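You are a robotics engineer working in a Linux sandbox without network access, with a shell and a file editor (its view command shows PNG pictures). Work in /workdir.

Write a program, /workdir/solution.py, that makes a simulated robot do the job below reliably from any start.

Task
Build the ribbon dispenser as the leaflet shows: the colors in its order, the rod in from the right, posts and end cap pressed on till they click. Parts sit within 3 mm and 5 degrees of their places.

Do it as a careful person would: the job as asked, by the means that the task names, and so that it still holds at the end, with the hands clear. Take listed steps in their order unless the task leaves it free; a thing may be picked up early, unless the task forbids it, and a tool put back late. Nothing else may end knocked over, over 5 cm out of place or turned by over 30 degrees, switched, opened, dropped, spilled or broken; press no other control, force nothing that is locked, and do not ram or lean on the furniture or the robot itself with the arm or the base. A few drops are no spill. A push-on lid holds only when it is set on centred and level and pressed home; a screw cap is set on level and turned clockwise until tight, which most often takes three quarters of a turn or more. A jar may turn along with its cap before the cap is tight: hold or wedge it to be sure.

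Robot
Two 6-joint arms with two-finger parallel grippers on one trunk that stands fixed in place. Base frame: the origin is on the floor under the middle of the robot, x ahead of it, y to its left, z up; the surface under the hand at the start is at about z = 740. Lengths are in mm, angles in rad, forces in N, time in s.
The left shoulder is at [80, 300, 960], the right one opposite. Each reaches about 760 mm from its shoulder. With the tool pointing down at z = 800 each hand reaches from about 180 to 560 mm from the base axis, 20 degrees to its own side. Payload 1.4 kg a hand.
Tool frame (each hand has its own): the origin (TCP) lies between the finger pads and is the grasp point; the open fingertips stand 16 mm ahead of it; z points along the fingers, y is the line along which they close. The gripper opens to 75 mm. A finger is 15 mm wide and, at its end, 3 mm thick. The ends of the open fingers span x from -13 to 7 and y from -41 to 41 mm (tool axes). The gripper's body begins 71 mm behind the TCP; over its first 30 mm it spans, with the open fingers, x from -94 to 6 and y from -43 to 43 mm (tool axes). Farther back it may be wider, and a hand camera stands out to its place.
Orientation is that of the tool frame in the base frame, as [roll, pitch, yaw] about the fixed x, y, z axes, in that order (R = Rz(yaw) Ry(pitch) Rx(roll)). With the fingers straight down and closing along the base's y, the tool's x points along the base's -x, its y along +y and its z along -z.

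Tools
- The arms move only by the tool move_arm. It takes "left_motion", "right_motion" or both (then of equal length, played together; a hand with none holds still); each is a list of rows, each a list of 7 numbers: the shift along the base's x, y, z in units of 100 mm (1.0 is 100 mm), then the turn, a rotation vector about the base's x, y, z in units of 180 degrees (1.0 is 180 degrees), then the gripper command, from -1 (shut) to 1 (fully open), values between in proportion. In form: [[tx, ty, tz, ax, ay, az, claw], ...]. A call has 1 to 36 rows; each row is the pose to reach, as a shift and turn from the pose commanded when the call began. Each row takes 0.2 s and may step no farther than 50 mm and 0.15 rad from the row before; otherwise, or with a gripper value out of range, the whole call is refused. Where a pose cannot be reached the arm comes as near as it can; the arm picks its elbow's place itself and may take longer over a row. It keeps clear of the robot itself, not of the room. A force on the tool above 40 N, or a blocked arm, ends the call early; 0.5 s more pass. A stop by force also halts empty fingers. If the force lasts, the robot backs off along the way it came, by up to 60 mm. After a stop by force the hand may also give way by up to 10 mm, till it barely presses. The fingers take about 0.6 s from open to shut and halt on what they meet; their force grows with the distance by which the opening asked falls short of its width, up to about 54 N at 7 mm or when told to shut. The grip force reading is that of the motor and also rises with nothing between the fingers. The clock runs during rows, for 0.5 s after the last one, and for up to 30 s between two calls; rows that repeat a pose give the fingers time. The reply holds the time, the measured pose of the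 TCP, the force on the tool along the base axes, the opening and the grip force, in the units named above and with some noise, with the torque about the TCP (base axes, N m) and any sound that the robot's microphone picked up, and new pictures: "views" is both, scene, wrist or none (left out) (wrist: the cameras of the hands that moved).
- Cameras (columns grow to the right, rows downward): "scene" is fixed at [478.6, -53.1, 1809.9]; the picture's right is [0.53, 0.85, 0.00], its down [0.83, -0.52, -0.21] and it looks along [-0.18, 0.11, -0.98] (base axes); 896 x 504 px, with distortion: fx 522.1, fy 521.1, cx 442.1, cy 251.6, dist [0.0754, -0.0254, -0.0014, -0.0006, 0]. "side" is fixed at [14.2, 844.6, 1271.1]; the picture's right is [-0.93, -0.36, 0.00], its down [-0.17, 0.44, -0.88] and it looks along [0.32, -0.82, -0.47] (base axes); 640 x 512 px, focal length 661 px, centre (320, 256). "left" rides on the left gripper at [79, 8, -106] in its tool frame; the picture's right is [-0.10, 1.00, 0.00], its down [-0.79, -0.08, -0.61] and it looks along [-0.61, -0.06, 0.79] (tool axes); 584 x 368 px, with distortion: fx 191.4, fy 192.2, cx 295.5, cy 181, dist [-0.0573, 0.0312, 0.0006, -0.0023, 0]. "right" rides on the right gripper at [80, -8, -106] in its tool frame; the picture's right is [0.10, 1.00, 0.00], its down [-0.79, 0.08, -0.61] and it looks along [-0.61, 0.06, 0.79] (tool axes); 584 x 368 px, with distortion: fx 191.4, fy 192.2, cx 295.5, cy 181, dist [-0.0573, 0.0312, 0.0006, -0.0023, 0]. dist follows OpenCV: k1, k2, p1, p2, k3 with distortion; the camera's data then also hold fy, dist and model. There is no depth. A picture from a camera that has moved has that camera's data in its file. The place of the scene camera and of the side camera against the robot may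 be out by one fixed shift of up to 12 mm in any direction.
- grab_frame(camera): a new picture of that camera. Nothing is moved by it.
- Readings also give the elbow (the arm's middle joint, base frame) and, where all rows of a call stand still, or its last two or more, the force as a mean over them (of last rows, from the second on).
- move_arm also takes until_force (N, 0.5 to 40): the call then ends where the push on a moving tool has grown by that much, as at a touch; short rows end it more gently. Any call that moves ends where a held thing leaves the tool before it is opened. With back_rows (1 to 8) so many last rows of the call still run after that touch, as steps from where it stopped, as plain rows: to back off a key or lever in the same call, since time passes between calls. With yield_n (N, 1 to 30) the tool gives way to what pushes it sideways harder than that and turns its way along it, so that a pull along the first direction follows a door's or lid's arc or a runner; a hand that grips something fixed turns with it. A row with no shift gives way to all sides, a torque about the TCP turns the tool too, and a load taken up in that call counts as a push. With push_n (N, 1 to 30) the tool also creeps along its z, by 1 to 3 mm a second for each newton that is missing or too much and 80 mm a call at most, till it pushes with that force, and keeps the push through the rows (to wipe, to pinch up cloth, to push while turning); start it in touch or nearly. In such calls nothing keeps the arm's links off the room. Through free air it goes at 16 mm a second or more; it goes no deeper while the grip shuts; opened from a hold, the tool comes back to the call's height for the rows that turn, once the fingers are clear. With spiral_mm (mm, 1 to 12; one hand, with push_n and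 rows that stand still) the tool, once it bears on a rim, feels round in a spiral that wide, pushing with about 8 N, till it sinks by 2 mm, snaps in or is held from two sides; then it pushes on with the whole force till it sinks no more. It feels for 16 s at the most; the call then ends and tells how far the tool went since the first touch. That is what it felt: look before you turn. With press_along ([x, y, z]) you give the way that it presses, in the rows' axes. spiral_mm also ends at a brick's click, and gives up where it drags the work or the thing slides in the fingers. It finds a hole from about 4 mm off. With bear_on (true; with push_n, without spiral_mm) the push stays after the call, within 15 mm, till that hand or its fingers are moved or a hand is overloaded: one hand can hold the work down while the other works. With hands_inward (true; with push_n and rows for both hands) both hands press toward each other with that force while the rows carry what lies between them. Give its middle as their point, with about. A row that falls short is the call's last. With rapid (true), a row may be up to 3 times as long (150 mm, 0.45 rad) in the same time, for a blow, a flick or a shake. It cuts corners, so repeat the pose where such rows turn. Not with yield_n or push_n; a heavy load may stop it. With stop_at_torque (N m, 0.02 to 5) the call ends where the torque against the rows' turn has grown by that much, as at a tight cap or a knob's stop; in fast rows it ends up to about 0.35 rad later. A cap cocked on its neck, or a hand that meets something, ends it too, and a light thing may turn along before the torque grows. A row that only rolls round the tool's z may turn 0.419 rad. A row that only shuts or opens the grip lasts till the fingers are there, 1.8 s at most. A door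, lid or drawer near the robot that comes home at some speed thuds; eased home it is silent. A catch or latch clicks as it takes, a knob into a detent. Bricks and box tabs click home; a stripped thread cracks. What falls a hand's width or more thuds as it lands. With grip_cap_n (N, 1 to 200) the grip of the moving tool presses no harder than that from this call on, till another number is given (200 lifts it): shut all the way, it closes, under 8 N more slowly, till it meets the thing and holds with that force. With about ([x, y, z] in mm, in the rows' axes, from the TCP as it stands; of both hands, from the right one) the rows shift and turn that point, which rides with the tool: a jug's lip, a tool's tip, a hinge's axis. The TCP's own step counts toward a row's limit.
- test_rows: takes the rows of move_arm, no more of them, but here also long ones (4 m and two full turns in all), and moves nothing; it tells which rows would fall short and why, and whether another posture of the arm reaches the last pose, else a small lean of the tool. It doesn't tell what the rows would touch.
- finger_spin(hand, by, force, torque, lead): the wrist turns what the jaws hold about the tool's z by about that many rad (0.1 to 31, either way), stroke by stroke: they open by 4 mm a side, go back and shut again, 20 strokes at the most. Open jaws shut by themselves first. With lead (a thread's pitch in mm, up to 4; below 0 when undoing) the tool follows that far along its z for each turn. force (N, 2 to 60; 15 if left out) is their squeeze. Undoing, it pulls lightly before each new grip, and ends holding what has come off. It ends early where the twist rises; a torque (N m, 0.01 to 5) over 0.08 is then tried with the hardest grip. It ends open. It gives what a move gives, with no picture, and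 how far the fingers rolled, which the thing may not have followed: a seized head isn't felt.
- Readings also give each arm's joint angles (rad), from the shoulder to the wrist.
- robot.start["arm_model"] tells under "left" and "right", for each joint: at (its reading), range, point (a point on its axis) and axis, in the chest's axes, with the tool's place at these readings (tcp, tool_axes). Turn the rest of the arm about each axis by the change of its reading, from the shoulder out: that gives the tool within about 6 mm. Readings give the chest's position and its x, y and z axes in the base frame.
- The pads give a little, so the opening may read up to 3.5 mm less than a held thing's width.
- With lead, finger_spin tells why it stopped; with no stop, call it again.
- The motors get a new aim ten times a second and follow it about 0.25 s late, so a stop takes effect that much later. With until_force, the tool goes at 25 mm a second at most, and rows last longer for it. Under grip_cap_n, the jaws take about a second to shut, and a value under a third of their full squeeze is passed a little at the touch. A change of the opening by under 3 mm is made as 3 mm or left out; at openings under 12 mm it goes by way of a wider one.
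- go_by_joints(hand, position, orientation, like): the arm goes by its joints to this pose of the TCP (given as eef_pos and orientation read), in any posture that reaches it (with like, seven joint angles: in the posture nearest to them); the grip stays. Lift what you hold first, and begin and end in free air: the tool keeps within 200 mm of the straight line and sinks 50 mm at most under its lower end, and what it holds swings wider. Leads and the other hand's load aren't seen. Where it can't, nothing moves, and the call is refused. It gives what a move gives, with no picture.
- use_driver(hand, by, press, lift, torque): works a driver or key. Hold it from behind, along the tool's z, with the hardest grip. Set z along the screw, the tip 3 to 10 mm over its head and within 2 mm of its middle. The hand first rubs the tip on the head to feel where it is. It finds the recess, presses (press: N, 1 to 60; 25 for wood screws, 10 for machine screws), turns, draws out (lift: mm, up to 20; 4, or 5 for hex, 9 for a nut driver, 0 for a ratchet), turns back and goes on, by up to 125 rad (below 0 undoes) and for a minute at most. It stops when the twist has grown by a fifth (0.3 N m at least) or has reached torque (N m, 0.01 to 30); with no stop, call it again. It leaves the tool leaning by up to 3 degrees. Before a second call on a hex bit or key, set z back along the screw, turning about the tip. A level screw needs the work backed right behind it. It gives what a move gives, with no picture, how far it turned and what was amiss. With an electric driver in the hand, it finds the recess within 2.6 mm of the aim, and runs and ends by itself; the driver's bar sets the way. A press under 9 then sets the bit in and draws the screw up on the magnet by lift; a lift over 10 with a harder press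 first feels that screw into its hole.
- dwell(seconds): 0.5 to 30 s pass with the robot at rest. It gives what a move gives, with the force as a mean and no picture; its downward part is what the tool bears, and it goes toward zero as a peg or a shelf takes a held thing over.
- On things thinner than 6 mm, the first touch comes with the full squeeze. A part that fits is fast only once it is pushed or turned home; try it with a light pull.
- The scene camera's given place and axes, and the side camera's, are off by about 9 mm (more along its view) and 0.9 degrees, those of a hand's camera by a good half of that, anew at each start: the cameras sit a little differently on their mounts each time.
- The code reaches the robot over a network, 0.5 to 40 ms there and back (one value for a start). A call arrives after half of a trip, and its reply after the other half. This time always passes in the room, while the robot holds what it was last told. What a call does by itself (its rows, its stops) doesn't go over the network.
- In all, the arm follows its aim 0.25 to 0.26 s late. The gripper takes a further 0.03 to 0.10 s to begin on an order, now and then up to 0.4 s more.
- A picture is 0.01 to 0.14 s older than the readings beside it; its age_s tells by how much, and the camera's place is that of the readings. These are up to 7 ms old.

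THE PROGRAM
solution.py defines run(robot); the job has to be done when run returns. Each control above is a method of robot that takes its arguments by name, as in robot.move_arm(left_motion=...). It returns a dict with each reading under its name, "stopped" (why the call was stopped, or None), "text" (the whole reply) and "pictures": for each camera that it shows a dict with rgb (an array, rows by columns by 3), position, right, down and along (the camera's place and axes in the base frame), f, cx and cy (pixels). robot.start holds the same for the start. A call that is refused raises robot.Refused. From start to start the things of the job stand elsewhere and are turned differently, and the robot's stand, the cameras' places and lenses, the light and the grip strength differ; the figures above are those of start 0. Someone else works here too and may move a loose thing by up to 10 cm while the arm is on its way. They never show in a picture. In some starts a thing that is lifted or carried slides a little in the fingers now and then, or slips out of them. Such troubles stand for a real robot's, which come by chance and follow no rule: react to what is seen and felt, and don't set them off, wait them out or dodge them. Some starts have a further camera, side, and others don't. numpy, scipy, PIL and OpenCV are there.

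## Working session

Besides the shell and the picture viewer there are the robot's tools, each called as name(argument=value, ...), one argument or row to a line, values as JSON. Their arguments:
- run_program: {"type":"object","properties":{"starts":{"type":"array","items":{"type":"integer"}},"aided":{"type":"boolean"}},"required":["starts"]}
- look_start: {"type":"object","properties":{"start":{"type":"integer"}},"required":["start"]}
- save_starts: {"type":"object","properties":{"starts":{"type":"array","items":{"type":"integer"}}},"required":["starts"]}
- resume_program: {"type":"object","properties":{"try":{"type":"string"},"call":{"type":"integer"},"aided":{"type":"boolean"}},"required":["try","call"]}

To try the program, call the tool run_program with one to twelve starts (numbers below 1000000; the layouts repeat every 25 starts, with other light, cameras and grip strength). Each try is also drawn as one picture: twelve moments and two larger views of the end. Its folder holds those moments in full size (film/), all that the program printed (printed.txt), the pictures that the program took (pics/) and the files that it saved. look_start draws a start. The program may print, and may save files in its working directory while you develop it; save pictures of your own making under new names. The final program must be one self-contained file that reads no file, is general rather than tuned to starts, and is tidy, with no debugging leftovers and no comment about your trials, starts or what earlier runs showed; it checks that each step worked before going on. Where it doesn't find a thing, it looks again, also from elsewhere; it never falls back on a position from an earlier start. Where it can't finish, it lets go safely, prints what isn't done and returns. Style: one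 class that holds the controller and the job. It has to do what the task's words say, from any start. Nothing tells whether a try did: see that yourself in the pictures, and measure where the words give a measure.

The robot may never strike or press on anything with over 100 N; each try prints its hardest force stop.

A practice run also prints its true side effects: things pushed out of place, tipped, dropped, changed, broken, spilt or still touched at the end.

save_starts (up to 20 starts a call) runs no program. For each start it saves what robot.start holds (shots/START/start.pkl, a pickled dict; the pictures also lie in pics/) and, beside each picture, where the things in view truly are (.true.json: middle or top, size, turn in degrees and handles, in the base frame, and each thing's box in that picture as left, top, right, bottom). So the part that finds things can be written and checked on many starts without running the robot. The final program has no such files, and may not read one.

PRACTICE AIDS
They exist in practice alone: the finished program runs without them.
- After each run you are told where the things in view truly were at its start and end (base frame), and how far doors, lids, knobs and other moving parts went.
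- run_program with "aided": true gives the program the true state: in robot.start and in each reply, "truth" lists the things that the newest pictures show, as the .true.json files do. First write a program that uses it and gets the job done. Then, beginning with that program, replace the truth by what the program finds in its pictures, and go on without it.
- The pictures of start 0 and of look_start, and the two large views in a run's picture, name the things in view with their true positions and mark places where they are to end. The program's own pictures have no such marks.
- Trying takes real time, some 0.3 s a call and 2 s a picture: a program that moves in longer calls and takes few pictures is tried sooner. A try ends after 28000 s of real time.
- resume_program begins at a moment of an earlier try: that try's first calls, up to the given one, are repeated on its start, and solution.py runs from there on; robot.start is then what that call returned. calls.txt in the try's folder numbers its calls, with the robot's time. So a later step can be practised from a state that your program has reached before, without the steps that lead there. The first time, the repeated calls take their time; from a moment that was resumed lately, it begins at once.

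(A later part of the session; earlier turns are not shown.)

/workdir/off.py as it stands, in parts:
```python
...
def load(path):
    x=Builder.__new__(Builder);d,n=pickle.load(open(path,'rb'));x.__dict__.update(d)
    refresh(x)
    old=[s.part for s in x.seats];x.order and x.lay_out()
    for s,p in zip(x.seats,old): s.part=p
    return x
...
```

```bash
cd /workdir && cat src/f_job.py; cat xlib.py
```

```text
    def press(self, arm, seat):
        """Press the held part home with growing force until it clicks; the other hand holds against it if it holds the rod."""
        way, other = self.thrust(seat), self.other(arm)

        def push(force):
            self.push({arm: way * force} | ({other: -way * (force + 1.5)} if other.held else {}))

        for force in range(4, 33, 4):
            push(force)
            if seat.clicked:
                break
        push(0)

    # ------------------------------------------------------------ the job

    def site(self):
        """Where the base is to stand: facing the robot, near both arms, with room to be turned."""
        spots = grid(np.arange(self.edge + 65, 620, 4), np.arange(-160, 240, 4))
        cramp = np.maximum(np.hypot(*BASE_HALF) + 14 - self.ground(self.base).space(spots), 0)
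        return flat((*spots[np.argmin(np.linalg.norm(spots - (390, 10), axis=1) + 12 * cramp)], TABLE), -np.pi / 2)

    def place_base(self):
        """Slide the base to its site, then turn it there, with new grips as the arms' reach asks for them."""
        for _ in range(6):
            self.locate(self.base)
            site, now = self.site(), self.base.pose
            shift, turn = site[:3, 3] - now[:3, 3], wrap(yaw_of(site) - yaw_of(now))
            if np.linalg.norm(shift) < 25 and abs(turn) < 7 * DEG:
                return
            slide = [shifted(now, t * shift) for t in spaced(0, 1, 20 / np.linalg.norm(shift))[1:]] if np.linalg.norm(shift) > 10 else []
            swing = [(slide or [now])[-1] @ turned(EZ, angle) for angle in spaced(0, turn / DEG, 12)[1:]]
            ground, options = self.ground(self.base), []
            for arm in self.arms:
                costs = np.array([ground.costs(arm, pose @ self.base.grips, 35, 39) for pose in [now] + slide + swing])
                for hold, cost in zip(self.base.grips, costs.T):
                    steps = int(np.cumprod(np.isfinite(cost)).sum())
                    if steps > 1:
                        options.append((cost[:steps].mean() + cost[0] - steps, steps - 1, arm, hold))
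            if not options:
                raise Halt("no hand can move the base")
            _, steps, arm, hold = min(options, key=lambda option: option[0])
            self.take(arm, self.base, hold, 35, 4)
            for poses in (slide[:steps], swing[:max(steps - len(slide), 0)]):
                self.drag(arm, [pose @ hold for pose in poses])
            self.leave_base(arm)
            self.look(arm, self.base)
        raise Halt("the base could not be brought to face the robot")

    def drag(self, arm, frames):
        """Move a hand that holds the base through the frames, with the pull that the base's friction is felt to take."""
        last = arm.pose
        for M in frames + frames[-1:]:
            self.play({arm: self.lead(arm, self.line(arm, M, 10, last))})
            arm.load = -np.r_[self.reply[arm.name + "_contact_force"], self.reply[arm.name + "_torque"]] * (1, 1, 0, 0, 0, 1)
            last = M
            if np.linalg.norm(arm.load[:3]) > 22:
                raise Halt("the base sticks")
        if frames:
            self.relax(arm)

    def leave_base(self, arm):
        if arm.load.any():
            self.relax(arm)
        self.let_go(arm, 4, flat((*self.base.place[:2], TABLE), yaw_of(self.base.pose)))

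    def lay_out(self):
        """The seats of the parts, in the leaflet's order."""
        self.seats = (
            [Seat("divider", self.dividers, (x, SLOT_Y, SLOT_FLOOR + DIVIDER_HALF[2]), (0.3, 0.5), -EZ, [BASE_TOP - SLOT_FLOOR]) for x in SLOT_X]
            + [Seat(colour + " spool", [self.spools[colour]], (x, SLOT_Y, REST_Z), ((2, 0.4, 0.3), 1), -EZ, [47], drop=9.5)
               for colour, x in zip(self.order, BAY_X)]
            + [Seat("rod", [self.rod], (-1, SLOT_Y, REST_Z), ((1.5, 0.4, 0.2), 0.15), -EX, list(SLOT_X[::-1] + ROD_HALF + 1), 1.5, arms=["right"]),
               Seat("end cap", [self.cap], (-102, SLOT_Y, REST_Z), ((1.5, 0.5, 0.4), 0.5), EX, [14], 0.7, clicks=True, arms=["left"])]
            + [Seat("post", self.posts, (x, PEG_Y, BASE_TOP + POST_HALF), ((0.2, 0.2, 0.8), 0.5), -EZ, [PEG_TOP - BASE_TOP], clicks=True)
               for x in PEG_X]
            + [Seat("bar", [self.bar], (0, PEG_Y, BASE_TOP + POST_HALF + POST_SHOULDER + BAR_HALF[2]), (0.5, 0.5), -EZ, [10])])

    def hold_rod(self):
        """Hold the rod by its head, lightly pushed home."""
        arm, seat = self.right, next(seat for seat in self.seats if self.rod in seat.parts)
        way = self.base.pose[:3, :3] @ seat.way
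        cost, turn = self.ground(self.rod).holds(arm, self.rod, [self.rod.pose], self.FREE_SPARE + 4, way)
        j = np.argmin(cost + 99 * self.rod.demerits)
        if np.isinf(cost[j]):
            raise Halt("the rod's head is out of reach")
        self.take(arm, self.rod, self.rod.turns[turn[j]] @ self.rod.grips[j], 2 * HEAD_R, self.FREE_SPARE + 4)
        arm.seat = seat
        self.push({arm: 3 * way})

    def leave_rod(self):
        """Let go of the rod with its head against the last divider."""
        arm = self.right
        for force in (4, 1.5):
            self.push({arm: force * self.base.pose[:3, :3] @ arm.seat.way})
        self.let_go(arm, self.FREE_SPARE, seat=arm.seat)

    def fit(self, seat):
        """Bring a part to its seat, put it in, and see that it sits."""
        for part in self.parts:
            if part is self.base or part.stray:
                self.locate(part)
        arm = next((arm for arm in self.arms if arm.held in seat.parts and arm.name in seat.arms), None)
        if arm:
            part, engaged = arm.held, False
            cost, _, planned = self.delivery(arm, [self.course(seat)], self.FREE_SPARE, self.thrust(seat))
            if np.isinf(cost):
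                self.put_aside(arm)
                raise Halt(f"the {part.name} was held awkwardly")
        else:
            spare = [part for part in seat.parts if all(part is not other.part for other in self.seats)]
            part = min(spare, key=lambda part: (part.lost, np.linalg.norm(part.place - apply(self.base.pose, seat.local[:3, 3]))))
            arm, hold, width, planned = self.prepare(part, seat)
            engaged = self.engaged(part, seat)
            self.take(arm, part, hold, width, self.FREE_SPARE if engaged else self.PICK_SPARE)
        if not engaged:
            seat.clicked, on_base = False, inv(self.base.pose) @ planned
            self.rise(arm)
            self.travel(arm, self.carry(arm, planned, self.course(seat)[0]))
            self.look(arm, self.base, part)
            if np.linalg.norm((self.base.pose @ on_base - planned)[:3, 3]) > 20:
                raise Halt("the base has been moved")
            if not seat.way[2]:
                self.glide(arm, self.carry(arm, planned, self.course(seat)[0]), 10)
        if part is self.cap:
            self.hold_rod()
        self.insert(arm, seat, planned)
        if seat.clicks:
            self.press(arm, seat)
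        self.let_go(arm, self.FREE_SPARE, seat=seat)
        if part is self.cap:
            self.leave_rod()
        self.study(self.shoot(arm.camera), [self.base, part])
        self.locate(part)
        shift, turn = self.misfit(part, seat)
        if shift > 2.5 + np.max(seat.rattle[0]) or turn > 6 or seat.clicks and not seat.clicked:
            raise Halt(f"the {part.name} does not sit right")
        seat.part = part

    def inspect(self):
        """Look at the dispenser from both sides."""
        self.locate(self.base)
        for seat in self.seats:
            self.belief.loosen(seat.part, seat.part.play(*seat.rattle, self.base.pose @ seat.local))
        for arm in self.arms:
            if picture := self.view(apply(self.base.pose, (-50 * arm.side, SLOT_Y, 82)), [arm]):
                for part in self.study(picture, [self.base] + [seat.part for seat in self.seats]):
                    self.locate(part)

    def play_taken(self, seat):
        """How far a part sits to the right of its seat's middle."""
        return apply(inv(self.base.pose), seat.part.place)[0] - seat.local[0, 3]

    def adjust(self, seat):
        """Ease a spool to the middle of its bay, or the rod with its cap back home."""
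        part, options = seat.part, []
        if part is self.cap:
            self.hold_rod()
            self.leave_rod()
            return
        self.locate(part)
        ground = self.ground(part, *self.spools.values())
        halfway = shifted(part.pose, (apply(self.base.pose, seat.local[:3, 3]) - part.place) / 2)
        for arm in self.arms:
            cost, turn = ground.holds(arm, part, [halfway], self.FREE_SPARE)
            j = np.argmin(cost + part.demerits)
            options.append((cost[j] + part.demerits[j], arm, inv(part.pose) @ halfway @ part.turns[turn[j]] @ part.grips[j], part.widths[j]))
        cost, arm, hold, width = min(options, key=lambda option: option[0])
        if np.isinf(cost):
            raise Halt(f"the {part.name} is out of reach")
        self.take(arm, part, hold, width, self.FREE_SPARE)
        arm.seat = seat
        self.home_in(arm, self.carry(arm, arm.pose, self.base.pose @ seat.local), (1.5, 0.7, 2.5))
        self.let_go(arm, self.FREE_SPARE, seat=seat)

    def recover(self, patience):
        """After a mishap: get the hands into free air. They put down what they hold once it has seen more mishaps than `patience`."""
        if any(arm.held for arm in self.arms):
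            self.call("dwell", seconds=0.5)
        for arm in self.arms:
            part, seat = arm.held, arm.seat
            if self.emptied(arm):
                self.belief.put(part, part.pose)
                arm.held, arm.seat, part.lost, part.sure, part.stray = None, None, True, False, not part.level
            elif part is self.base:
                self.leave_base(arm)
            elif seat and (seat.part or seat.clicked):
                self.relax(arm)
                self.let_go(arm, self.FREE_SPARE, seat=seat)
            elif seat:
                out = max(seat.gates[0] + 15 - self.offset(part, seat)[0], 5) * self.base.pose[:3, :3] @ -seat.way
                self.relax(arm)
                self.glide(arm, shifted(arm.pose, out), 8, False)
                arm.seat = None
            if arm.astray:
                self.glide(arm, shifted(self.above(arm, arm.pose, self.ground()), 15 * EZ), 10, False)
                self.jump(arm, arm.q)
        for arm in self.arms:
            arm.mishaps += 1
            if arm.held and (arm.mishaps > patience or self.confused):
                self.put_aside(arm)
        if self.confused and self.seats:
            self.calibrate()

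    def attempt(self, step, *arguments):
        """Do a step, trying again after each mishap."""
        for _ in range(8):
            try:
                self.recover(2 if step == self.fit else 0)
                return step(*arguments)
            except Halt as mishap:
                trouble = mishap
        raise trouble

    def build(self):
        for arm in self.arms:
            self.attempt(self.jump, arm, arm.readings_for(self.parking(arm)))
        self.attempt(self.survey)
        self.lay_out()
        self.assemble()

    def assemble(self):
        if not any(seat.part for seat in self.seats):
            self.attempt(self.place_base)
        for seat in self.seats:
            if not seat.part:
                if self.rod in seat.parts:
                    for post, peg in zip(self.posts, self.seats[-3:-1]):
                        self.attempt(self.prepare, post, peg)
                self.attempt(self.fit, seat)
        for _ in range(3):
            self.attempt(self.inspect)
            loose = [seat for seat in self.seats if seat.drop and abs(self.play_taken(seat)) > 2 or seat.part is self.cap and self.play_taken(seat) > 1.5]
            if not loose:
                break
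            for seat in loose:
                self.attempt(self.adjust, seat)
        for arm in self.arms:
            self.park(arm)


import pickle,time,traceback,os,glob,sys,builtins
np.set_printoptions(precision=1,suppress=True,linewidth=170)
LOG=open('log.txt','w')
def say(*a): print(*a,file=LOG,flush=True)
def d6(d): return np.r_[d[:3],d[3:]/DEG]
def overlay(pic,E,k=2):
    im=cv2.resize(pic.rgb[...,::-1].astype(np.uint8),None,fx=k,fy=k,interpolation=cv2.INTER_CUBIC)
    o,s=E.match(np.zeros(len(E.pixel)),1.0)
    for p,ss in zip(E.pixel,s):
        q=(p+.5)*k-.5
        cv2.circle(im,tuple(np.round(q*16).astype(int)),14,(0,255,0) if ss>.5 else (0,200,255) if ss>.15 else (0,0,255),-1,cv2.LINE_AA,4)
    return im
class Spy:
    def __init__(s,r): s.r=r;s.start=r.start;s.n=0;s.note(r.start.get('truth') or []);s.Refused=r.Refused
    def note(s,T):
        old=s.__dict__.setdefault('seen',{});s.latest={}
        for t in T:
            c=np.array(t['centre']);L=old.setdefault(t['name'],[])
            if not any(np.abs(c-p).max()<1.5 for p in L):
                if s.n>12 and 'divider' not in t['name']: say('        truth',t['name'],c.astype(int).tolist(),t['yaw'],t['tilt'])
                L.append(c)
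    def __getattr__(s,name):
        def call(**k):
            r=s.last=getattr(s.r,name)(**k);s.n+=1
            if r.get('truth'): s.note(r['truth'])
            odd=[l for l in r['text'].split('\n') if name!='grab_frame' and not l.startswith(('stops so far','left_','right_','time_s','chest','left joints','right joints','truth')) and l.strip()]
            if odd: say('   !',s.n,' | '.join(odd)[:300])
            return r
        return call
def nm(o):
    if isinstance(o,(Body,Seat)): return o.name
    if isinstance(o,np.ndarray) and o.shape==(4,4):
        return '<%d %d %d|yaw %d lean %d side %d>'%(*o[:3,3],np.arctan2(-o[0,1],o[1,1])/DEG,np.arctan2(-o[2,0],-o[2,2])/DEG,np.arcsin(np.clip(o[2,1],-1,1))/DEG)
    if isinstance(o,(float,np.floating)): return '%.1f'%o
    if isinstance(o,(tuple,list)): return '('+' '.join(map(nm,o[:6]))+')'
    if isinstance(o,np.ndarray) and o.size>6 or isinstance(o,(Picture,dict)): return '.'
    return str(o)
SC=[]
def spy_see(f):
    def g(self,picture,bodies,scene,*a,**k):
        r=f(self,picture,bodies,scene,*a,**k)
        if r[1]>=FEW_EDGES and 'limit' not in k: SC.append(f'{bodies[0].name[:4]}{r[0]*10:.0f}')
        return r
    return g
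Belief.see=spy_see(Belief.see)
def light(s):
    idx={id(b):i for i,b in enumerate(s.belief.bodies)}
    return dict(cov=s.belief.cov.astype(np.float64),bodies=[(b.name,b.state,idx.get(id(b.parent)),b.local,{k:(v.copy() if isinstance(v,np.ndarray) else v) for k,v in vars(b).items() if k in('lost','sure','stray','faults','slack','q','width','opening')}) for b in s.belief.bodies],
      held=[a.held and s.parts.index(a.held) for a in s.arms],parts=[idx[id(p)] for p in s.parts],order=s.order,edge=s.edge,wall=s.wall,seated=[t.part and s.parts.index(t.part) for t in s.seats])
class X(Builder):
    shots=0
    def shoot(s,camera):
        s.shots+=1;p=super().shoot(camera);r=s.robot.last;d=dict(r['pictures'][camera.name]);d['rgb']=cv2.imencode('.png',np.asarray(d['rgb']))[1];p.number=s.shots
        pickle.dump((light(s),camera.name,d,r.get('truth'),dict(s.robot.latest)),open(f'snap{s.shots:03d}.pkl','wb'));return p
    def dump(s,picture):
        sc=s.scene(picture);E=Edges(picture,[b for b in sc if b.state is not None and b not in s.arms and b is not s.leaflet]+[picture.hands[1]],sc);E.search(3)
        cv2.imwrite(f'v{picture.number:03d}.jpg',overlay(picture,E))
    def study(s,picture,focus=()):
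        SC.clear();r=super().study(picture,focus);s.dump(picture)
        pickle.dump([s.parts.index(p) for p in focus],open(f'snap{picture.number:03d}.pkl','ab'))
        say(f'    v{s.shots} {picture.camera.name[0]} [{",".join(p.name[:4] for p in focus)}]',' '.join(SC),'MISSED '+r[0].name if r else '');return r
    def suppose(s,*a):
        r=super().suppose(*a);s.merits.append(round(r));return r
    merits=[]
    def find(s,pictures,part,*a):
        t=time.process_time();r=super().find(pictures,part,*a);[s.dump(p) for p in pictures]
        say(f'    v{s.shots} find{len(pictures)}',part.name,r,part.place,'z',part.pose[:3,2].round(2).tolist(),'x',part.pose[:3,0].round(2).tolist(),'%.1fs'%(time.process_time()-t),sorted(set(s.merits))[::-1][:3],[round(v) for v in a if v<1e4]);s.merits.clear();return r
    def offset(s,part,seat):
        r=super().offset(part,seat)
        if part.parent in s.arms and sys._getframe(1).f_code.co_name=='insert' and getattr(s,'lastoff',0)!=r[0]: s.lastoff=r[0];say('      off %.1f'%r[0],r[1],'F',np.array(s.reply[part.parent.name+'_contact_force']))
        return r
    def misfit(s,part,seat):
        if sys._getframe(1).f_code.co_name=='engaged': return super().misfit(part,seat)
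        H=s.base.pose@seat.local;G=part.nearest(H,part.pose);Rb=s.base.pose[:3,:3]
        say('    misfit',seat.name,Rb.T@(part.place-H[:3,3]),Rb.T@rotvec(part.pose[:3,:3]@G[:3,:3].T)/DEG,'doubt',d6(s.belief.doubt(part,s.base)))
        return super().misfit(part,seat)
    def grip(s,arm,o):
        super().grip(arm,o)
        if o==0: say('    shut',arm.width,s.reply[arm.name+'_grip_force'])
    def play(s,aims,**k):
        super().play(aims,**k)
        if sys._getframe(1).f_code.co_name in('push','drag'): say('      ',[(a.name[0],a.place.round(1).tolist(),s.reply[a.name+'_contact_force'],s.reply[a.name+'_torque']) for a in aims])
    def attempt(s,step,*a):
        r=s.robot;s.robot=None;pic=s.__dict__.pop('pic',None)
        pickle.dump((s.__dict__|{'reply':None},r.n),open(f'state{r.n:04d}.pkl','wb'));s.robot=r
        return super().attempt(step,*a)
def traced(name):
    f=getattr(X,name)
    def g(s,*a,**k):
        t=time.process_time()
        if name not in('plan','misfit','site','vantage'): say(f'{s.robot.n} {s.reply["time_s"]:.0f}s {name}',*map(nm,a))
        try: r=f(s,*a,**k)
        except Halt as e:
            if name in('fit','place_base','recover','prepare','inspect','adjust'): say('HALT',e)
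            raise
        if name in('plan','misfit','site','vantage'): say(f'  {name} ->',nm(r),'%.1fs'%(time.process_time()-t))
        return r
    setattr(X,name,g)
for n in 'calibrate put_aside pinpoint fit inspect adjust place_base prepare take set_down insert press park plan site vantage'.split(): traced(n)
def refresh(x):
    for k,v in dict(shunned=[],credible=65.,confused=False).items(): x.__dict__.setdefault(k,v)
    for p in x.parts:
        f={'base':base,'divider':divider,'rod':rod,'end cap':cap,'post':post,'bar':bar,'spool board':lambda:Part('spool board',spool_board_shape()),'rod board':lambda:Part('rod board',rod_board_shape())}.get(p.name) or (lambda:spool(p.name.split()[0]))
        p.__dict__.update({k:v for k,v in vars(f()).items() if k not in('parent','local','state','lost','sure','stray','doubted') or k not in vars(p)})
    x.trunk.solids,x.leaflet.solids=trunk_shape(),leaflet_shape()
    for a in x.arms:
        n=Arm(a.name,a.side);a.__dict__.update({k:v for k,v in vars(n).items() if k not in vars(a) or k=='solids'})
        for f,g in zip(a.fingers,n.fingers): f.solids=g.solids
def run(robot):
    import types
    m=types.ModuleType(__name__);m.__dict__.update(globals());sys.modules[__name__]=m
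    if robot.start['time_s']>0:
        x=X.__new__(X);src=open('/workdir/resume.txt').read().strip();d,n=pickle.load(open(src,'rb'));x.__dict__.update(d);x.robot=Spy(robot);x.robot.n=n;x.reply=robot.start
        say('resumed',src)
        refresh(x)
        old=[s.part for s in x.seats];x.lay_out()
        for s,p in zip(x.seats,old): s.part=p
    else: x=X(Spy(robot))
    try:
        if robot.start['time_s']>0: x.assemble()
        else: x.build()
    except Halt as e: say('FAILED',e);print('FAILED',e)
    except Exception: say('CRASH',traceback.format_exc()[-1500:]);print(traceback.format_exc()[-150:])
    [s.part and x.misfit(s.part,s) for s in x.seats];say('END',sum(bool(s.part) for s in x.seats),x.shots,'pictures, cpu',round(time.process_time()),'odd',[round(a.oddness()) for a in x.arms])
```

```bash
cd /workdir && cat src/c_view.py src/d_belief.py
```

```text
# ---------------------------------------------------------------- pictures

class Picture:
    """One picture with its lens, its camera and the hands that may show in it. `pose` is the camera's frame as the robot gave it."""

    def __init__(self, data, camera=None, hands=()):
        self.rgb, self.camera, self.hands = np.asarray(data["rgb"], np.float32), camera, list(hands)
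        self.focal = np.array([data["f"], data.get("fy", data["f"])], float)
        self.centre = np.array([data["cx"], data["cy"]], float) - 0.5
        self.lens = np.array(data.get("dist", np.zeros(5)), float)
        self.size, self.tint = np.array(self.rgb.shape[1::-1]), None
        self.pose = frame(data["position"], squared(np.array([data["right"], data["down"], data["along"]]).T))
        corners = self.rays(np.array([(0, 0), (1, 0), (0, 1), (1, 1)]) * self.size)
        self.field = (corners[:, :2] / corners[:, 2:]).max(0), (corners[:, :2] / corners[:, 2:]).min(0)

    def freeze(self):
        """Keep the camera and the hands where they are now, so that the picture stays of use when the arms move on."""
        self.camera, *self.hands = (Body(body.name, body.solids, body.pose) for body in [self.camera] + self.hands)
        return self

    def bend(self, xy):
        k1, k2, p1, p2, k3 = self.lens
        x, y = xy[..., 0], xy[..., 1]
        r = x * x + y * y
        g = 1 + r * (k1 + r * (k2 + r * k3))
        return np.stack([x * g + 2 * p1 * x * y + p2 * (r + 2 * x * x), y * g + p1 * (r + 2 * y * y) + 2 * p2 * x * y], -1)

    def pixels(self, Q):
        """Pixels of points in the camera's frame; those out of its field are held near its rim."""
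        xy = Q[..., :2] / np.maximum(Q[..., 2:], 1e-3)
        return self.bend(np.clip(xy, 1.25 * self.field[1], 1.25 * self.field[0])) * self.focal + self.centre

    def rays(self, uv):
        """Unit rays through pixels, in the camera's frame."""
        aim = (np.asarray(uv, float) - self.centre) / self.focal
        xy = aim.copy()
        for _ in range(12):
            xy += 0.7 * (aim - self.bend(xy))
        return unit(np.concatenate([xy, np.ones_like(xy[..., :1])], -1))

    def project(self, points):
        """Pixels of points in the room."""
        return self.pixels(apply(inv(self.camera.pose), points))

    def trace(self, uv, bodies):
        """What shows at some pixels: their rays in the room's axes, and all that `cast` tells."""
        rays = self.rays(uv) @ self.camera.pose[:3, :3].T
        return rays, *cast(bodies, self.camera.place, rays)

    def extent(self, part):
        """A measure of how large a part shows."""
        points = apply(part.pose, part.points)
        return np.sum(self.inside(self.project(points)) / np.linalg.norm(points - self.camera.place, axis=1))

    def inside(self, uv, margin=2):
        return np.all((uv >= margin) & (uv <= self.size - 1 - margin), -1)

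    def read(self, uv, image=None):
        """Colours at an array (n, m, 2) of pixels."""
        return cv2.remap(self.rgb if image is None else image, uv.astype(np.float32), None, cv2.INTER_LINEAR,
                         borderMode=cv2.BORDER_REPLICATE)


class Body:
    """A thing, a hand or a camera. `local` is its frame in that of its parent; `glare` is by how much reflections shift its edges."""

    def __init__(self, name, solids=(), local=None, parent=None):
        self.name, self.solids, self.parent = name, list(solids), parent
        self.local = np.eye(4) if local is None else local
        self.state, self.lost = None, False
        self.glare = 0.25 * max((solid.girth for solid in self.solids), default=0)

    @property
    def pose(self):
        return self.local if self.parent is None else self.parent.pose @ self.local

    @property
    def place(self):
        return self.pose[:3, 3]

    def line(self):
        """The body and those that it rides on."""
        return [self] + ([] if self.parent is None else self.parent.line())

    def twists(self):
        """How each of the body's own unknowns moves it, as columns of twists about the origin."""
        return adjoint(self.pose)

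    def correct(self, d):
        self.local = self.local @ nudge(d)


def cast(bodies, eye, rays):
    """What rays from one point meet first: distance, index of the body, material and the face's upward part."""
    with np.errstate(divide="ignore"):
        depth = np.where(rays[:, 2] < 0, (TABLE - eye[2]) / rays[:, 2], np.inf)
    owner = np.full(len(rays), -1)
    material = np.where(np.isfinite(depth), MATERIAL["table"], MATERIAL["unknown"])
    upward = np.ones(len(rays))
    for index, body in enumerate(bodies):
        M = body.pose
        start, local = M[:3, :3].T @ (eye - M[:3, 3]), rays @ M[:3, :3]
        for solid in body.solids:
            to = solid.middle - start
            spare = to @ to - solid.radius ** 2
            near = np.flatnonzero(local @ to > np.sqrt(spare)) if spare > 0 else np.arange(len(rays))
            room = solid.offsets - solid.normals @ start
            front = np.flatnonzero(room < 0)
            if not len(near) or not len(front):
                continue
            slope = local[near] @ solid.normals.T
            enter = room[front] / np.minimum(slope[:, front], -1e-9)
            face, t = enter.argmax(1), enter.max(1)
            hit = (t < depth[near]) & np.all(slope * t[:, None] <= room + 1e-4, 1)
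            where = near[hit]
            depth[where], owner[where], material[where] = t[hit], index, solid.material
            upward[where] = solid.normals[front[face[hit]]] @ M[2, :3]
    return depth, owner, material, upward


def expected_tint(material, upward):
    """Mean and spread of the colour of faces; those that look sideways get less light."""
    tint, spread = TINT[material].copy(), TINT_SPREAD[material].copy()
    aside = np.clip(1 - upward, 0, 1.2)
    tint[:, 0] -= 0.5 * aside ** 1.3
    spread = np.hypot(spread, aside[:, None] * (0.2, 0.03, 0.04))
    return tint, spread


class Edges:
    """Points on the edges of bodies as a camera should see them, with the change of colour across each.

    Where the colours on the two sides are much alike, the edge is `vague`: any step in brightness will do.
    """

    def __init__(self, picture, bodies, scene, spacing=3.0):
        self.picture = picture
        to_eye = inv(picture.camera.pose)
        found = [self.outline(k, solid, to_eye @ body.pose, spacing) for k, body in enumerate(bodies) for solid in body.solids if solid.trust > 0]
        self.body, self.trust, self.girth, self.point, self.pixel, self.normal, far = (np.concatenate(part) for part in zip(*found))
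        across = np.concatenate([self.pixel + s * self.normal for s in (0, -1.3, 1.3)])
        depth, owner, material, upward = (a.reshape(3, -1) for a in picture.trace(across, scene)[1:])
        (tint_a, spread_a), (tint_b, spread_b) = (expected_tint(material[s], upward[s]) for s in (1, 2))
        step, variance = tint_b - tint_a, spread_a ** 2 + spread_b ** 2 + 0.015 ** 2
        contrast = np.sqrt(np.sum(step ** 2 / variance, 1))
        own, streak = np.array([scene.index(b) for b in bodies])[self.body], self.girth > 0
        self.girth *= picture.focal[0] / far
        self.vague, self.outward = (contrast < 2.5) | streak, ((owner[1] == own).astype(float) - (owner[2] == own)) * ~streak
        self.filter = np.where(self.vague[:, None], (2.0, 3.3, 1.4), (step / variance) @ TO_TINT / np.maximum(contrast, 1)[:, None] ** 2)
        self.trust *= np.where(streak, 1, np.clip(contrast / 4, 0.3, 1))
        clear = np.all((owner[1:] == own) | (depth[1:] > far - 3 - 0.03 * far), 0) & np.any(owner[1:] == own, 0) & (depth[0] > far - 0.6)
        marked = np.all(material[1:] != MATERIAL["unknown"], 0) & ((contrast > 1.3) | (material[1] != material[2]))
        self.keep(np.where(streak, owner[0] == own, clear & marked))

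    def outline(self, k, solid, M, spacing):
        """Evenly spaced points on the outline and the creases of one solid, or on its core; its frame in the camera is M."""
        front = solid.normals @ inv(M)[:3, 3] > solid.offsets
        a, b = front[solid.face_a], front[solid.face_b]
        ends = solid.core if solid.girth else solid.ends[(a != b) | (a & b & solid.sharp)]
        cuts = np.ceil(np.linalg.norm(ends[:, 1] - ends[:, 0], axis=1) / 8).astype(int)
        edge = np.repeat(np.arange(len(ends)), cuts)
        step = (ends[edge, 1] - ends[edge, 0]) / cuts[edge, None]
        begin = ends[edge, 0] + step * (np.arange(len(edge)) - (np.cumsum(cuts) - cuts)[edge])[:, None]
        near, far = (self.picture.pixels(apply(M, P)) for P in (begin, begin + step))
        length = np.linalg.norm(far - near, axis=1) * (self.picture.inside(near) | self.picture.inside(far))
        total = np.cumsum(length)
        marks = np.arange(spacing / 2, total[-1] if len(total) else 0, spacing)
        at = np.searchsorted(total, marks)
        point = begin[at] + step[at] * (1 - (total[at] - marks) / length[at])[:, None]
        seen = apply(M, point)
        pixel = self.picture.pixels(seen)
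        along = unit(self.picture.pixels(apply(M, point + 0.02 * step[at])) - pixel)
        good = self.picture.inside(pixel, 4) & (seen[:, 2] > 15)
        n = good.sum()
        return (np.full(n, k), np.full(n, float(solid.trust)), np.full(n, solid.girth), point[good], pixel[good],
                along[good] @ np.array([[0, 1.0], [-1, 0]]), np.linalg.norm(seen[good], axis=1))

    def keep(self, which):
        for name, value in list(vars(self).items()):
            if isinstance(value, np.ndarray):
                setattr(self, name, value[which])

    def search(self, reach, count=4):
        """The best steps of the right colour, or streaks, within `reach` pixels of each point: their offsets and worth."""
        end = np.ceil(reach + self.girth.max()) + 2
        s = np.arange(-end, end + 0.1, 0.5)
        line = self.pixel[:, None] + s[None, :, None] * self.normal[:, None]
        along = self.normal[:, None, ::-1] * (1, -1)
        colour = sum(self.picture.read(line + t * along) for t in (-1, 0, 1)) / 3 + 6
        s, mean = s[3:-3], (colour[:, 6:] + colour[:, :-6]) / 2
        wide = np.einsum("nsc,nc->ns", np.log(colour[:, 6:] / colour[:, :-6]), self.filter)
        slopes = np.array([np.einsum("nsc,nc->ns", (colour[:, 4 + i:len(s) + 4 + i] - colour[:, 2 + i:len(s) + 2 + i]) / mean, self.filter)
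                           for i in (-1, 0, 1)])
        sign = np.where(self.vague[:, None], np.sign(slopes[1]), 1)
        response, strength = slopes * sign, np.minimum(wide * sign, 2.5 * slopes[1] * sign)
        if (streak := self.girth > 0).any():
            window = np.maximum(1 - ((s[:, None] - s) / (self.girth[streak, None, None] + 1.5)) ** 2, 0)
            rise, fall = (np.einsum("nij,nj->ni", window, np.maximum(k * slopes[1, streak] - 0.1, 0)) for k in (1, -1))
            strength[streak] = 0.5 * rise * fall / (rise + fall + 1e-6)
            response[:, streak] = [np.roll(strength[streak], k, 1) for k in (1, 0, -1)]
        before, here, after = response
        peak = (here > before) & (here >= after) & self.picture.inside(line[:, 3:-3], 1)
        strength = np.where(peak, np.clip(strength, 0, 1), 0)
        fine = 0.25 * (before - after) / np.minimum(before - 2 * here + after, -1e-9)
        order = np.argsort(-strength * np.exp(-0.5 * (s / (2 * reach)) ** 2), 1)[:, :count]
        self.offset = np.take_along_axis(s + np.clip(fine, -0.25, 0.25), order, 1)
        self.worth = np.clip((np.take_along_axis(strength, order, 1) - 0.1 - 0.1 * self.vague[:, None]) / 0.45, 0, 1)

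    def match(self, moved, width):
        """For points moved along their normals: the offset of the step that suits each best, and how well (0 to 1)."""
        suit = self.worth * np.exp(-0.5 * ((self.offset - moved[:, None]) / width) ** 2)
        best = suit.argmax(1)[:, None]
        return np.take_along_axis(self.offset, best, 1)[:, 0], np.take_along_axis(suit, best, 1)[:, 0]


# ---------------------------------------------------------------- where things are

FEW_EDGES = 5


class Arm(Body):
    """A hand. Its frame follows from the motors' readings and the arm's faults, which the pictures tell.

    The faults: six joint offsets, six joint sags per N m, the mount's shift and turn, and a rest in the tool's axes.
    """

    USUAL = np.r_[np.array([0, 5, -1, 8, 0, 0, 0, 0.7, 0.4, 8.7, 15, 0]) / 1000, 0, 0, 0, 0, -0.0142, 0, np.zeros(6)]
    REST = sigma(0.42, 0.09)
    SPREAD = np.r_[np.array([6, 9, 9, 48, 22, 28, 0.01, 0.5, 0.8, 3, 3, 0.01]) / 1000, sigma(1.3, (0.15, 0.25, 0.03)), REST]
    BACKLASH = np.array([2.1, 0.3, 0.1, 0.5, 0.5, 0.6]) / 1000

    def __init__(self, name, side):
        super().__init__(name, palm_shape())
        self.side, self.shoulder = side, frame((60.0, 300.0 * side, 960.0))
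        self.fingers = [Body("finger", finger_shape(s), parent=self) for s in (-1, 1)]
        self.camera = Body(name, parent=self)
        self.faults, self.slack = self.USUAL.copy(), np.zeros(6)
        self.q = joints(side, frame((430.0, 320.0 * side, 850.0), TOOL_DOWN))
        middle, points, axes = chain(side, self.q)
        self.levers = np.cross(axes, middle[:3, 3] - points).T
        self.faults[12:15] = middle[:3, 3] - self.tool(self.q)[:3, 3]
        self.local = self.tool(self.q)
        self.usual, self.spread = self.faults.copy(), self.prior()
        self.width, self.opening, self.views = 75.0, 75.0, 0
        self.held, self.seat, self.grasp, self.mishaps = None, None, 0.0, 0
        self.command, self.heading, self.astray = self.q, np.zeros(6), False
        self.aim, self.load = self.q, np.zeros(6)
        self.droop, self.friction = np.zeros(6), np.array([3, 10, 5, 3, 4, 5]) / 1000

    def prior(self):
        """The faults' covariance: together they leave the TCP nearly right in the middle of the work space."""
        tie = np.eye(24)
        tie[12:15] -= (adjoint(frame(-self.place)) @ self.twists())[:3]
        tie[12:15, 12:15], tie[12:15, 18:] = np.eye(3), 0
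        return tie @ np.diag(self.SPREAD ** 2) @ tie.T

    def oddness(self):
        """How unlikely the faults are that the arm is thought to have; about 20 is to be expected."""
        return (self.faults - self.usual) @ np.linalg.solve(self.spread, self.faults - self.usual)

    def bend(self, q):
        """By how much the joints truly differ from the readings q."""
        return self.faults[:6] + self.faults[6:12] * gravity_torques(self.side, q) - self.BACKLASH * self.slack

    def mount(self):
        return self.shoulder @ nudge(self.faults[12:18]) @ inv(self.shoulder)

    def shortfall(self, q):
        """The readings make up for the joints' offsets by a shift that fades as the arm stretches. Gives what is lost of it."""
        shift, fold = -self.levers @ self.faults[:6], q[..., 2] - ELBOW_STRAIGHT
        swing, lean = q[..., 0], q[..., 1] + fold / 2
        outward = np.sin(lean) * (np.cos(swing) * shift[0] + np.sin(swing) * shift[1]) + np.cos(lean) * shift[2]
        return 1.25 * np.clip(1 - 22 * fold / (np.abs(outward) + 1e-6), 0, 1)[..., None] * shift

    def tool(self, q):
        return shifted(self.mount() @ chain(self.side, q + self.bend(q))[0] @ nudge(self.faults[18:]), -self.shortfall(q))

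    def unsagged(self, frames, rounds):
        """The joint readings for one tool frame or an array of them, apart from the joints' sag."""
        frames, lost = inv(self.mount()) @ frames @ inv(nudge(self.faults[18:])), 0
        for _ in range(rounds):
            q = joints(self.side, shifted(frames, lost)) - self.faults[:6]
            lost = self.shortfall(q)
            if not lost.any():
                break
        return q

    def readings_for(self, M):
        """The joint readings at which the tool truly is at M, or as near to it as the limits allow."""
        q = self.unsagged(M, 7)
        return np.clip(q + self.faults[:6] - self.bend(q), JOINT_LOW + (0, 0, 0.4, 0, 0, 0), JOINT_HIGH)

    def room(self, frames):
        """For an array of tool frames: the angle left to the nearest limit. Below 0 a frame is out of reach."""
        q = self.unsagged(frames, 3)
        return np.minimum(np.minimum(q - JOINT_LOW, JOINT_HIGH - q).min(-1), (q[..., 2] - ELBOW_STRAIGHT - 0.35) / 2)

    def twists(self):
        _, points, axes = chain(self.side, self.q + self.bend(self.q))
        turns = adjoint(self.mount()) @ np.vstack([np.cross(points, axes).T, axes.T])
        return np.hstack([turns, turns * gravity_torques(self.side, self.q), adjoint(self.shoulder), adjoint(self.local)])

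    def correct(self, d):
        self.faults += d
        self.local = self.tool(self.q)

    def yielding(self, q, wrench):
        """By how much the command has to lead the joints q for the TCP to give a force (N) and a torque (N m)."""
        M, points, axes = chain(self.side, q)
        torques = np.cross(axes, M[:3, 3] - points) @ wrench[:3] / 1000 + axes @ wrench[3:]
        return torques * (1 / JOINT_STIFFNESS + self.faults[6:12])

    def balls(self, q):
        """The arm at readings q as balls: rows of x, y, z and radius."""
        M, points, axes = chain(self.side, q)
        links = np.concatenate([np.linspace(a, b, 5) for a, b in zip(points[1:4], points[2:5])] + [[points[4] + 55 * axes[4]]])
        return np.r_[np.c_[links, np.full(len(links), 48.0)], np.c_[apply(M, HAND_BALLS[:, :3]), HAND_BALLS[:, 3]]]

    def set_width(self, width):
        self.width = width
        for finger, s in zip(self.fingers, (-1, 1)):
            finger.local = frame((0, s * width / 2, 0))


class Belief:
    """An extended Kalman filter over the frames of bodies, fed by the edges that pictures show."""

    def __init__(self):
        self.cov, self.bodies = np.zeros((0, 0)), []
        self.random = np.random.default_rng(0)

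    def add(self, body, cov):
        n = len(self.cov)
        body.state = slice(n, n + len(cov))
        self.cov = np.pad(self.cov, (0, len(cov)))
        self.cov[n:, n:] = cov
        self.bodies.append(body)

    def put(self, body, pose, parent=None):
        """Forget where the body was: it is now just at `pose`, and rides on `parent`."""
        if body.state is None:
            self.add(body, np.zeros((6, 6)))
        body.parent, body.local = parent, pose if parent is None else inv(parent.pose) @ pose
        self.cov[body.state], self.cov[:, body.state] = 0, 0

    def forget(self, arm):
        """Start afresh on an arm's faults and its camera's mount."""
        arm.correct(arm.usual - arm.faults)
        self.cov[arm.state], self.cov[:, arm.state] = 0, 0
        self.cov[arm.state, arm.state], arm.views = arm.spread, 0
        self.loosen(arm.camera, sigma((4.5, 4.5, 8), 0.4))

    def loosen(self, body, spread):
        """Add to the doubt about a body's frame: six standard deviations, or a matrix whose columns are such motions."""
        spread = np.diag(spread) if spread.ndim == 1 else spread
        self.cov[body.state, body.state][-6:, -6:] += spread @ spread.T

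    def copy(self):
        return self.cov.copy(), [(b, b.parent, b.local, b.faults.copy() if isinstance(b, Arm) else None) for b in self.bodies]

    def restore(self, copy):
        self.cov = copy[0].copy()
        for body, body.parent, body.local, faults in copy[1]:
            if faults is not None:
                body.faults = faults.copy()

    def moved(self, arm, q):
        """An arm has new readings; the part of its error that no fault explains is partly a new one."""
        keep = np.exp(-np.abs(q - arm.q).sum() / 0.6)
        rest = slice(arm.state.stop - 6, arm.state.stop)
        self.cov[rest] *= keep
        self.cov[:, rest] *= keep
        self.loosen(arm, arm.REST * np.sqrt(1 - keep ** 2) * (1 + np.linalg.norm(arm.shortfall(q)) / 3))
        arm.faults[18:] *= keep
        arm.slack = np.clip(arm.slack + (q - arm.q) / 0.003, -1, 1)
        arm.q = q
        arm.local = arm.tool(q)

    def motion(self, body, against):
        """How the unknowns move a body against another, in the body's axes."""
        T = np.zeros((6, len(self.cov)))
        for sign, end in ((1, body), (-1, against)):
            for link in end.line():
                if link.state is not None:
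                    T[:, link.state] += sign * link.twists()
        return adjoint(inv(body.pose)) @ T

    def doubt(self, body, against):
        H = self.motion(body, against)
        return np.sqrt(np.diag(H @ self.cov @ H.T))

    def fuse(self, body, camera, local):
        """Take in that a body's frame in a camera's is `local`, unless that is too unlikely. Gives whether it was taken in."""
        before, total = self.copy(), np.zeros(len(self.cov))
        for _ in range(3):
            H = self.motion(body, camera)
            miss, S = gap(body.pose, camera.pose @ local) + H @ total, H @ self.cov @ H.T + np.diag(sigma(1.5, 0.4) ** 2)
            gain = self.cov @ H.T @ np.linalg.inv(S)
            total += self.correct(gain @ miss - total)
        if likely := miss @ np.linalg.solve(S, miss) < 25:
            self.cov -= gain @ S @ gain.T
        else:
            self.restore(before)
        return likely

    def correct(self, step):
        for body in self.bodies:
            body.correct(step[body.state])
        return step

    def see(self, picture, bodies, scene, least=0.5, limit=30.0):
        """Fit bodies to a picture, within `limit` pixels. Gives the share of their edges that was found, and how many show.

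        A fit with a share below `least` is taken back.
        """
        before, total = None, np.zeros(len(self.cov))
        for _ in range(5):
            edges = Edges(picture, bodies, scene)
            if edges.trust.sum() < FEW_EDGES:
                share = 0.0
                break
            before = before or self.copy()
            J, H, noise = self.linearise(edges, bodies)
            S, mean = H @ self.cov @ H.T + noise, -H @ total
            reach = min(2 + 2.5 * np.sqrt(np.percentile(np.sum(J @ S * J, 1), 80)), limit)
            edges.search(reach)
            z, info, pull, share = self.best_fit(edges, J, S, mean, reach)
            gain = self.cov @ H.T @ np.linalg.inv(np.eye(len(S)) + info @ S)
            total += self.correct(gain @ (pull - info @ mean) - total)
            shift = np.sqrt(np.mean((J @ z) ** 2))
            if shift < 0.7 and reach < 8:
                break
            limit = min(3 + shift / 3, 7.0, limit)
        if share >= least:
            self.cov -= gain @ info @ (H @ self.cov)
            self.cov = (self.cov + self.cov.T) / 2
        elif before:
            self.restore(before)
        return share, edges.trust.sum()

    def confirm(self, picture, part, scene, slack):
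        """As `see`, for a part that may have shifted by `slack` since it was last seen."""
        before = self.copy()
        near = self.see(picture, [part], scene)
        if near[0] > 0.8 or near[1] < FEW_EDGES:
            return near
        after = self.copy()
        self.restore(before)
        self.loosen(part, slack)
        far = self.see(picture, [part], scene)
        if far[0] > max(0.4 + 0.6 * near[0], 0.5):
            return far
        self.restore(after)
        return near

    def linearise(self, edges, bodies):
        """Per body seven numbers: its motion against the camera, and how much fatter than its shape it looks.

        J takes them to the edge points' moves, H takes the unknowns to them, and `noise` is what this view adds.
        """
        camera, J, H, noise = edges.picture.camera, np.zeros((len(edges.point), 7 * len(bodies))), [], []
        for k, body in enumerate(bodies):
            own, M = edges.body == k, inv(camera.pose) @ body.pose
            point, normal = edges.point[own], edges.normal[own]
            seen = apply(M, point)
            slope = np.stack([np.sum((edges.picture.pixels(seen + 0.01 * M[:3, i]) - edges.pixel[own]) * normal, 1) / 0.01
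                              for i in range(3)], 1)
            J[own, 7 * k:7 * k + 7] = np.c_[slope, np.cross(point, slope), edges.outward[own]]
            H += [self.motion(body, camera), np.zeros((1, len(self.cov)))]
            blur = 0.08 + 0.15 * np.linalg.norm(M[:3, 3]) / edges.picture.focal[0] + body.glare
            noise += [blur] * 3 + [blur / max(s.radius for s in body.solids)] * 3 + [0.25]
        return J, np.vstack(H), np.diag(noise) ** 2

    def best_fit(self, edges, J, S, mean, reach):
        """The likeliest motion z of the bodies, with the information that the edges give and the share of them found."""
        firm, weight = np.linalg.inv(S), edges.trust
        begins, first = [np.zeros(len(S))], reach / 2
        if reach > 7:
            first = max(reach / 5, 1.5)
            draws = self.random.standard_normal((400, len(S))) @ np.linalg.cholesky(S).T
            few = self.random.permutation(len(J))[:120]
            miss = (edges.offset[few] - (draws @ J[few].T)[..., None]) / first
            merit = (edges.worth[few] * np.exp(-0.5 * miss ** 2)).max(2) @ weight[few]
            begins += list(draws[np.argsort(-merit)[:8]])
        fits = []
        for z in begins:
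            for width in np.geomspace(first, 0.8, 7):
                offset, suit = edges.match(J @ z, width)
                firmness = weight * suit / (0.75 * width) ** 2
                info, pull = J.T @ (J * firmness[:, None]), J.T @ (firmness * offset)
                z = np.linalg.solve(info + firm, pull + firm @ mean)
            found = edges.match(J @ z, 1.0)[1] @ weight
            fits.append((found - 0.25 * (z - mean) @ firm @ (z - mean), z, info, pull, found / weight.sum()))
        return max(fits, key=lambda fit: fit[0])[1:]
```

```bash
cd /workdir && cat x8.py; for s in 0 7 34 25 4 16; do echo == $s; grep -h RESULT runs/022_start$s/log.txt; done; cut -c1-220 runs/022_start4/log.txt | grep -v truth | head -50
```

```text
def assemble(s):
    if s.confused: say('CONFUSED');s.calibrate()
    T={}
    for f in sorted(glob.glob('snap*.pkl')):
        for t in pickle.load(open(f,'rb'))[3] or []: T.setdefault(t['name'],{})[tuple(t['centre'])]=t
    out=[]
    for p,n in ((s.base,'dispenser base'),(s.spool_board,'spool board'),(s.rod_board,'rod board')):
        out.append((p.place[:2]-list(T[n])[0][:2]).round().astype(int).tolist() if n in T else '?')
    for p in s.posts:
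        s.attempt(s.locate,p);out.append(int(min(np.linalg.norm(p.place-c) for c in T['brass guide post'])))
    say('RESULT',out,[round(a.oddness()) for a in s.arms],s.order,s.shots)
X.assemble=assemble
== 0
RESULT [[5, -1], [3, 0], [7, -1], 6, 6] [6, 23] ['pink', 'green', 'yellow', 'purple'] 7
== 7
RESULT [[-3, -3], [-2, -2], [-5, -4], 4, 4] [30, 23] ['pink', 'green', 'yellow', 'purple'] 7
== 34
RESULT [[-2, 0], [-2, 0], [-3, -1], 2, 259] [12, 22] ['pink', 'green', 'yellow', 'purple'] 7
== 25
RESULT [[-3, 0], [-1, 1], [-4, 0], 3, 2] [7, 12] ['pink', 'green', 'yellow', 'purple'] 7
== 4
RESULT [[0, 3], [1, 3], [0, 1], 1, 1] [12, 10] ['pink', 'green', 'yellow', 'purple'] 13
== 16
RESULT [[-3, -2], [-2, -1], [-5, -3], 4, 4] [6, 18] ['pink', 'green', 'yellow', 'purple'] 7
2 2s park left
2 2s park right
    v1 s []  
    v1 find1 rod board True [ 462.8 -182.1  740. ] z [-0.0, 0.0, 1.0] x [0.33, -0.94, 0.0] 2.0s [1260, 0] []
    v1 find1 spool board True [424.4 425.9 740. ] z [-0.0, 0.0, 1.0] x [0.06, -1.0, 0.0] 2.6s [1184, 0] []
    v1 find1 base True [500. 145. 740.] z [0.0, -0.0, 1.0] x [-0.2, 0.98, 0.0] 1.1s [1039, 880, 0] []
    v1 find1 post True [ 392.2 -183.8  756. ] z [-0.92, 0.39, -0.0] x [0.0, -0.0, -1.0] 0.7s [20, 18, 15] []
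    v1 find1 post True [ 385.9 -116.3  756.1] z [0.49, -0.87, 0.0] x [-0.0, -0.0, -1.0] 0.6s [16, 15, 0] []
3 2s calibrate
  vantage -> (4.8 <441 -200 914|yaw -42 lean 5 side 0>) 0.2s
    v2 find1 rod board False [ 456.5 -149.1  740. ] z [0.0, 0.0, 1.0] x [0.3, -0.95, -0.0] 2.2s [2497, 0] [2634]
    v2 r [rod ] rod 3 rod 8 rod9 bar8 end 7 
  vantage -> (7.1 <404 94 901|yaw -61 lean 2 side 17>) 0.1s
    v3 find1 base True [493.5 182.5 740. ] z [0.0, 0.0, 1.0] x [-0.19, 0.98, -0.0] 1.2s [1492, 1279, 0] [1053]
    v3 r [base] rod 9 base6 base6 rod10 
  vantage -> (4.4 <407 477 902|yaw 2 lean 0 side 4>) 0.2s
    v4 find1 spool board True [423.9 464.  740. ] z [0.0, -0.0, 1.0] x [0.05, -1.0, -0.0] 4.4s [2263, 0] [1232]
    v4 l [spoo] base9 spoo6 spoo5 purp8 yell7 pink8 gree7 divi10 divi9 divi9 divi10 divi9 
  vantage -> (5.1 <507 242 912|yaw -76 lean 3 side 10>) 0.2s
    v5 l [base] base9 rod 8 spoo9 rod10 
  vantage -> (2.9 <365 -169 823|yaw -93 lean 37 side 6>) 0.1s
  vantage -> (2.3 <404 -201 815|yaw -58 lean 4 side -8>) 0.2s
    v6 find1 post True [ 386.4 -146.2  756.2] z [-0.91, 0.41, 0.01] x [-0.01, 0.0, -1.0] 0.5s [83, 81, 0] [4]
    v6 r [post] rod 8 rod9 bar8 end 8 post0 post0 MISSED post
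13 37s pinpoint post
  vantage -> (2.5 <364 -88 850|yaw -89 lean 34 side 2>) 0.1s
  vantage -> (2.2 <368 -127 851|yaw -40 lean 24 side 3>) 0.1s
    v7 r [] rod 7 base7 rod9 bar8 end 9 
  vantage -> (3.9 <417 -127 856|yaw -122 lean 39 side 14>) 0.1s
  vantage -> (3.5 <396 -153 856|yaw 71 lean 38 side -1>) 0.1s
    v8 r [] rod 6 base7 spoo7 rod6 bar9 gree2 pink1 purp1 yell3 divi8 
  vantage -> (4.0 <410 -57 854|yaw -117 lean 40 side 9>) 0.1s
  vantage -> (4.8 <463 -75 867|yaw 123 lean 1 side -2>) 0.1s
18 48s park right
    v9 l [] rod 9 rod7 bar7 end 9 
    v9 find3 post True [380.5 -78.4 755.5] z [0.51, -0.86, -0.02] x [-0.01, 0.02, -1.0] 3.7s [150, 148, 146] [12, 90]
  vantage -> (2.6 <369 -101 831|yaw -127 lean 20 side 9>) 0.1s
  vantage -> (2.4 <372 -102 809|yaw 53 lean 7 side -1>) 0.2s
21 57s park left
    v10 find1 post True [ 385.9 -145.7  756.1] z [-0.93, 0.38, 0.01] x [-0.01, 0.0, -1.0] 0.7s [80, 78, 77] [4]
    v10 r [post] rod 8 base8 spoo7 rod7 bar9 post8 end 8 post0 post0 MISSED post
24 72s pinpoint post
  vantage -> (3.3 <398 -98 855|yaw -99 lean 45 side -6>) 0.1s
  vantage -> (2.2 <358 -141 851|yaw 49 lean 20 side 6>) 0.1s
    v11 r [] rod 7 base7 spoo6 rod7 bar9 end 8 post8 
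  vantage -> (3.3 <369 -80 850|yaw -80 lean 30 side 0>) 0.1s
  vantage -> (3.6 <418 -93 848|yaw -47 lean 35 side 2>) 0.1s
27 78s park right
    v12 l [] rod 9 rod9 bar8 post8 end 8 
  vantage -> (5.3 <401 -109 853|yaw -118 lean 31 side 10>) 0.1s
```

```bash
cd /workdir && cut -c1-220 runs/022_start34/log.txt | grep -v "vantage" | head -30; python3 - <<'E'
import json,glob
for f in glob.glob('/workdir/shots/34/pics/*true.json'):
    d=json.load(open(f)); d=d if isinstance(d,list) else d.get('things',d)
    print(f,[(t['name'],t['centre']) for t in d if 'post' in t['name']])
E
```

```text
2 3s park left
2 3s park right
    v1 s []  
    v1 find1 rod board True [ 433.  -301.4  740. ] z [-0.0, -0.0, 1.0] x [0.2, -0.98, -0.0] 2.3s [1713, 1460, 0] []
    v1 find1 spool board True [373.3 305.  740. ] z [0.0, -0.0, 1.0] x [0.05, -1.0, -0.0] 2.2s [775, 0] []
    v1 find1 base True [481.6  25.4 740. ] z [0.0, 0.0, 1.0] x [-0.83, 0.55, 0.0] 0.9s [789, 642, 0] []
    v1 find1 post True [ 365.  -288.2  756.1] z [-0.1, -0.99, -0.0] x [0.0, 0.0, -1.0] 0.8s [23, 21, 12] []
    v1 find1 post True [474.4 -27.5 777.6] z [0.81, -0.58, 0.0] x [0.0, -0.0, -1.0] 0.7s [10, 8, 5] []
3 3s calibrate
    v2 find1 rod board False [ 444.8 -304.   740. ] z [-0.0, -0.0, 1.0] x [0.22, -0.98, -0.0] 2.6s [1705, 0] [1744]
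    v2 r [rod ] rod 9 rod8 bar9 end 9 
    v3 find1 base False [486.9  25.1 740. ] z [-0.0, -0.0, 1.0] x [-0.84, 0.54, 0.0] 1.6s [1156, 989, 0] [1305]
    v3 r [base] rod 9 base9 bar9 end 9 
    v4 find1 spool board True [382.3 302.6 740. ] z [0.0, -0.0, 1.0] x [0.06, -1.0, -0.0] 4.3s [2123, 0] [1931]
    v4 l [spoo] base9 spoo8 purp8 yell8 pink7 gree8 divi10 divi9 divi9 divi9 divi8 
9 26s park right
    v5 l [base] base9 rod 9 spoo9 rod10 bar8 
    v6 find1 post False [ 376.1 -288.8  756.1] z [-0.12, -0.99, 0.02] x [-0.0, -0.02, -1.0] 0.7s [65, 64, 0] [86, 30]
    v6 r [post] rod 8 base8 spoo8 rod7 bar9 gree6 end 8 pink6 purp9 post8 
14 44s park left
    v7 find1 post False [477.1 -16.9 778.1] z [0.81, -0.58, 0.04] x [0.03, -0.02, -1.0] 0.5s [0, -11] [4, 30]
    v7 r [post] base9 spoo9 gree6 pink6 purp4 yell5 divi9 divi10 post2 post6 
RESULT [[-2, 0], [-2, 0], [-3, -1], 2, 259] [12, 22] ['pink', 'green', 'yellow', 'purple'] 7
END 0 7 pictures, cpu 22 odd [12, 22]
/workdir/shots/34/pics/000_side.true.json [('brass guide post', [341.0, -237.0, 756.0]), ('brass guide post', [378.0, -288.0, 756.0])]
/workdir/shots/34/pics/000_scene.true.json [('brass guide post', [341.0, -237.0, 756.0]), ('brass guide post', [378.0, -288.0, 756.0])]
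/workdir/shots/34/pics/000_right.true.json [('brass guide post', [341.0, -237.0, 756.0]), ('brass guide post', [378.0, -288.0, 756.0])]
/workdir/shots/34/pics/000_left.true.json [('brass guide post', [341.0, -237.0, 756.0]), ('brass guide post', [378.0, -288.0, 756.0])]
```

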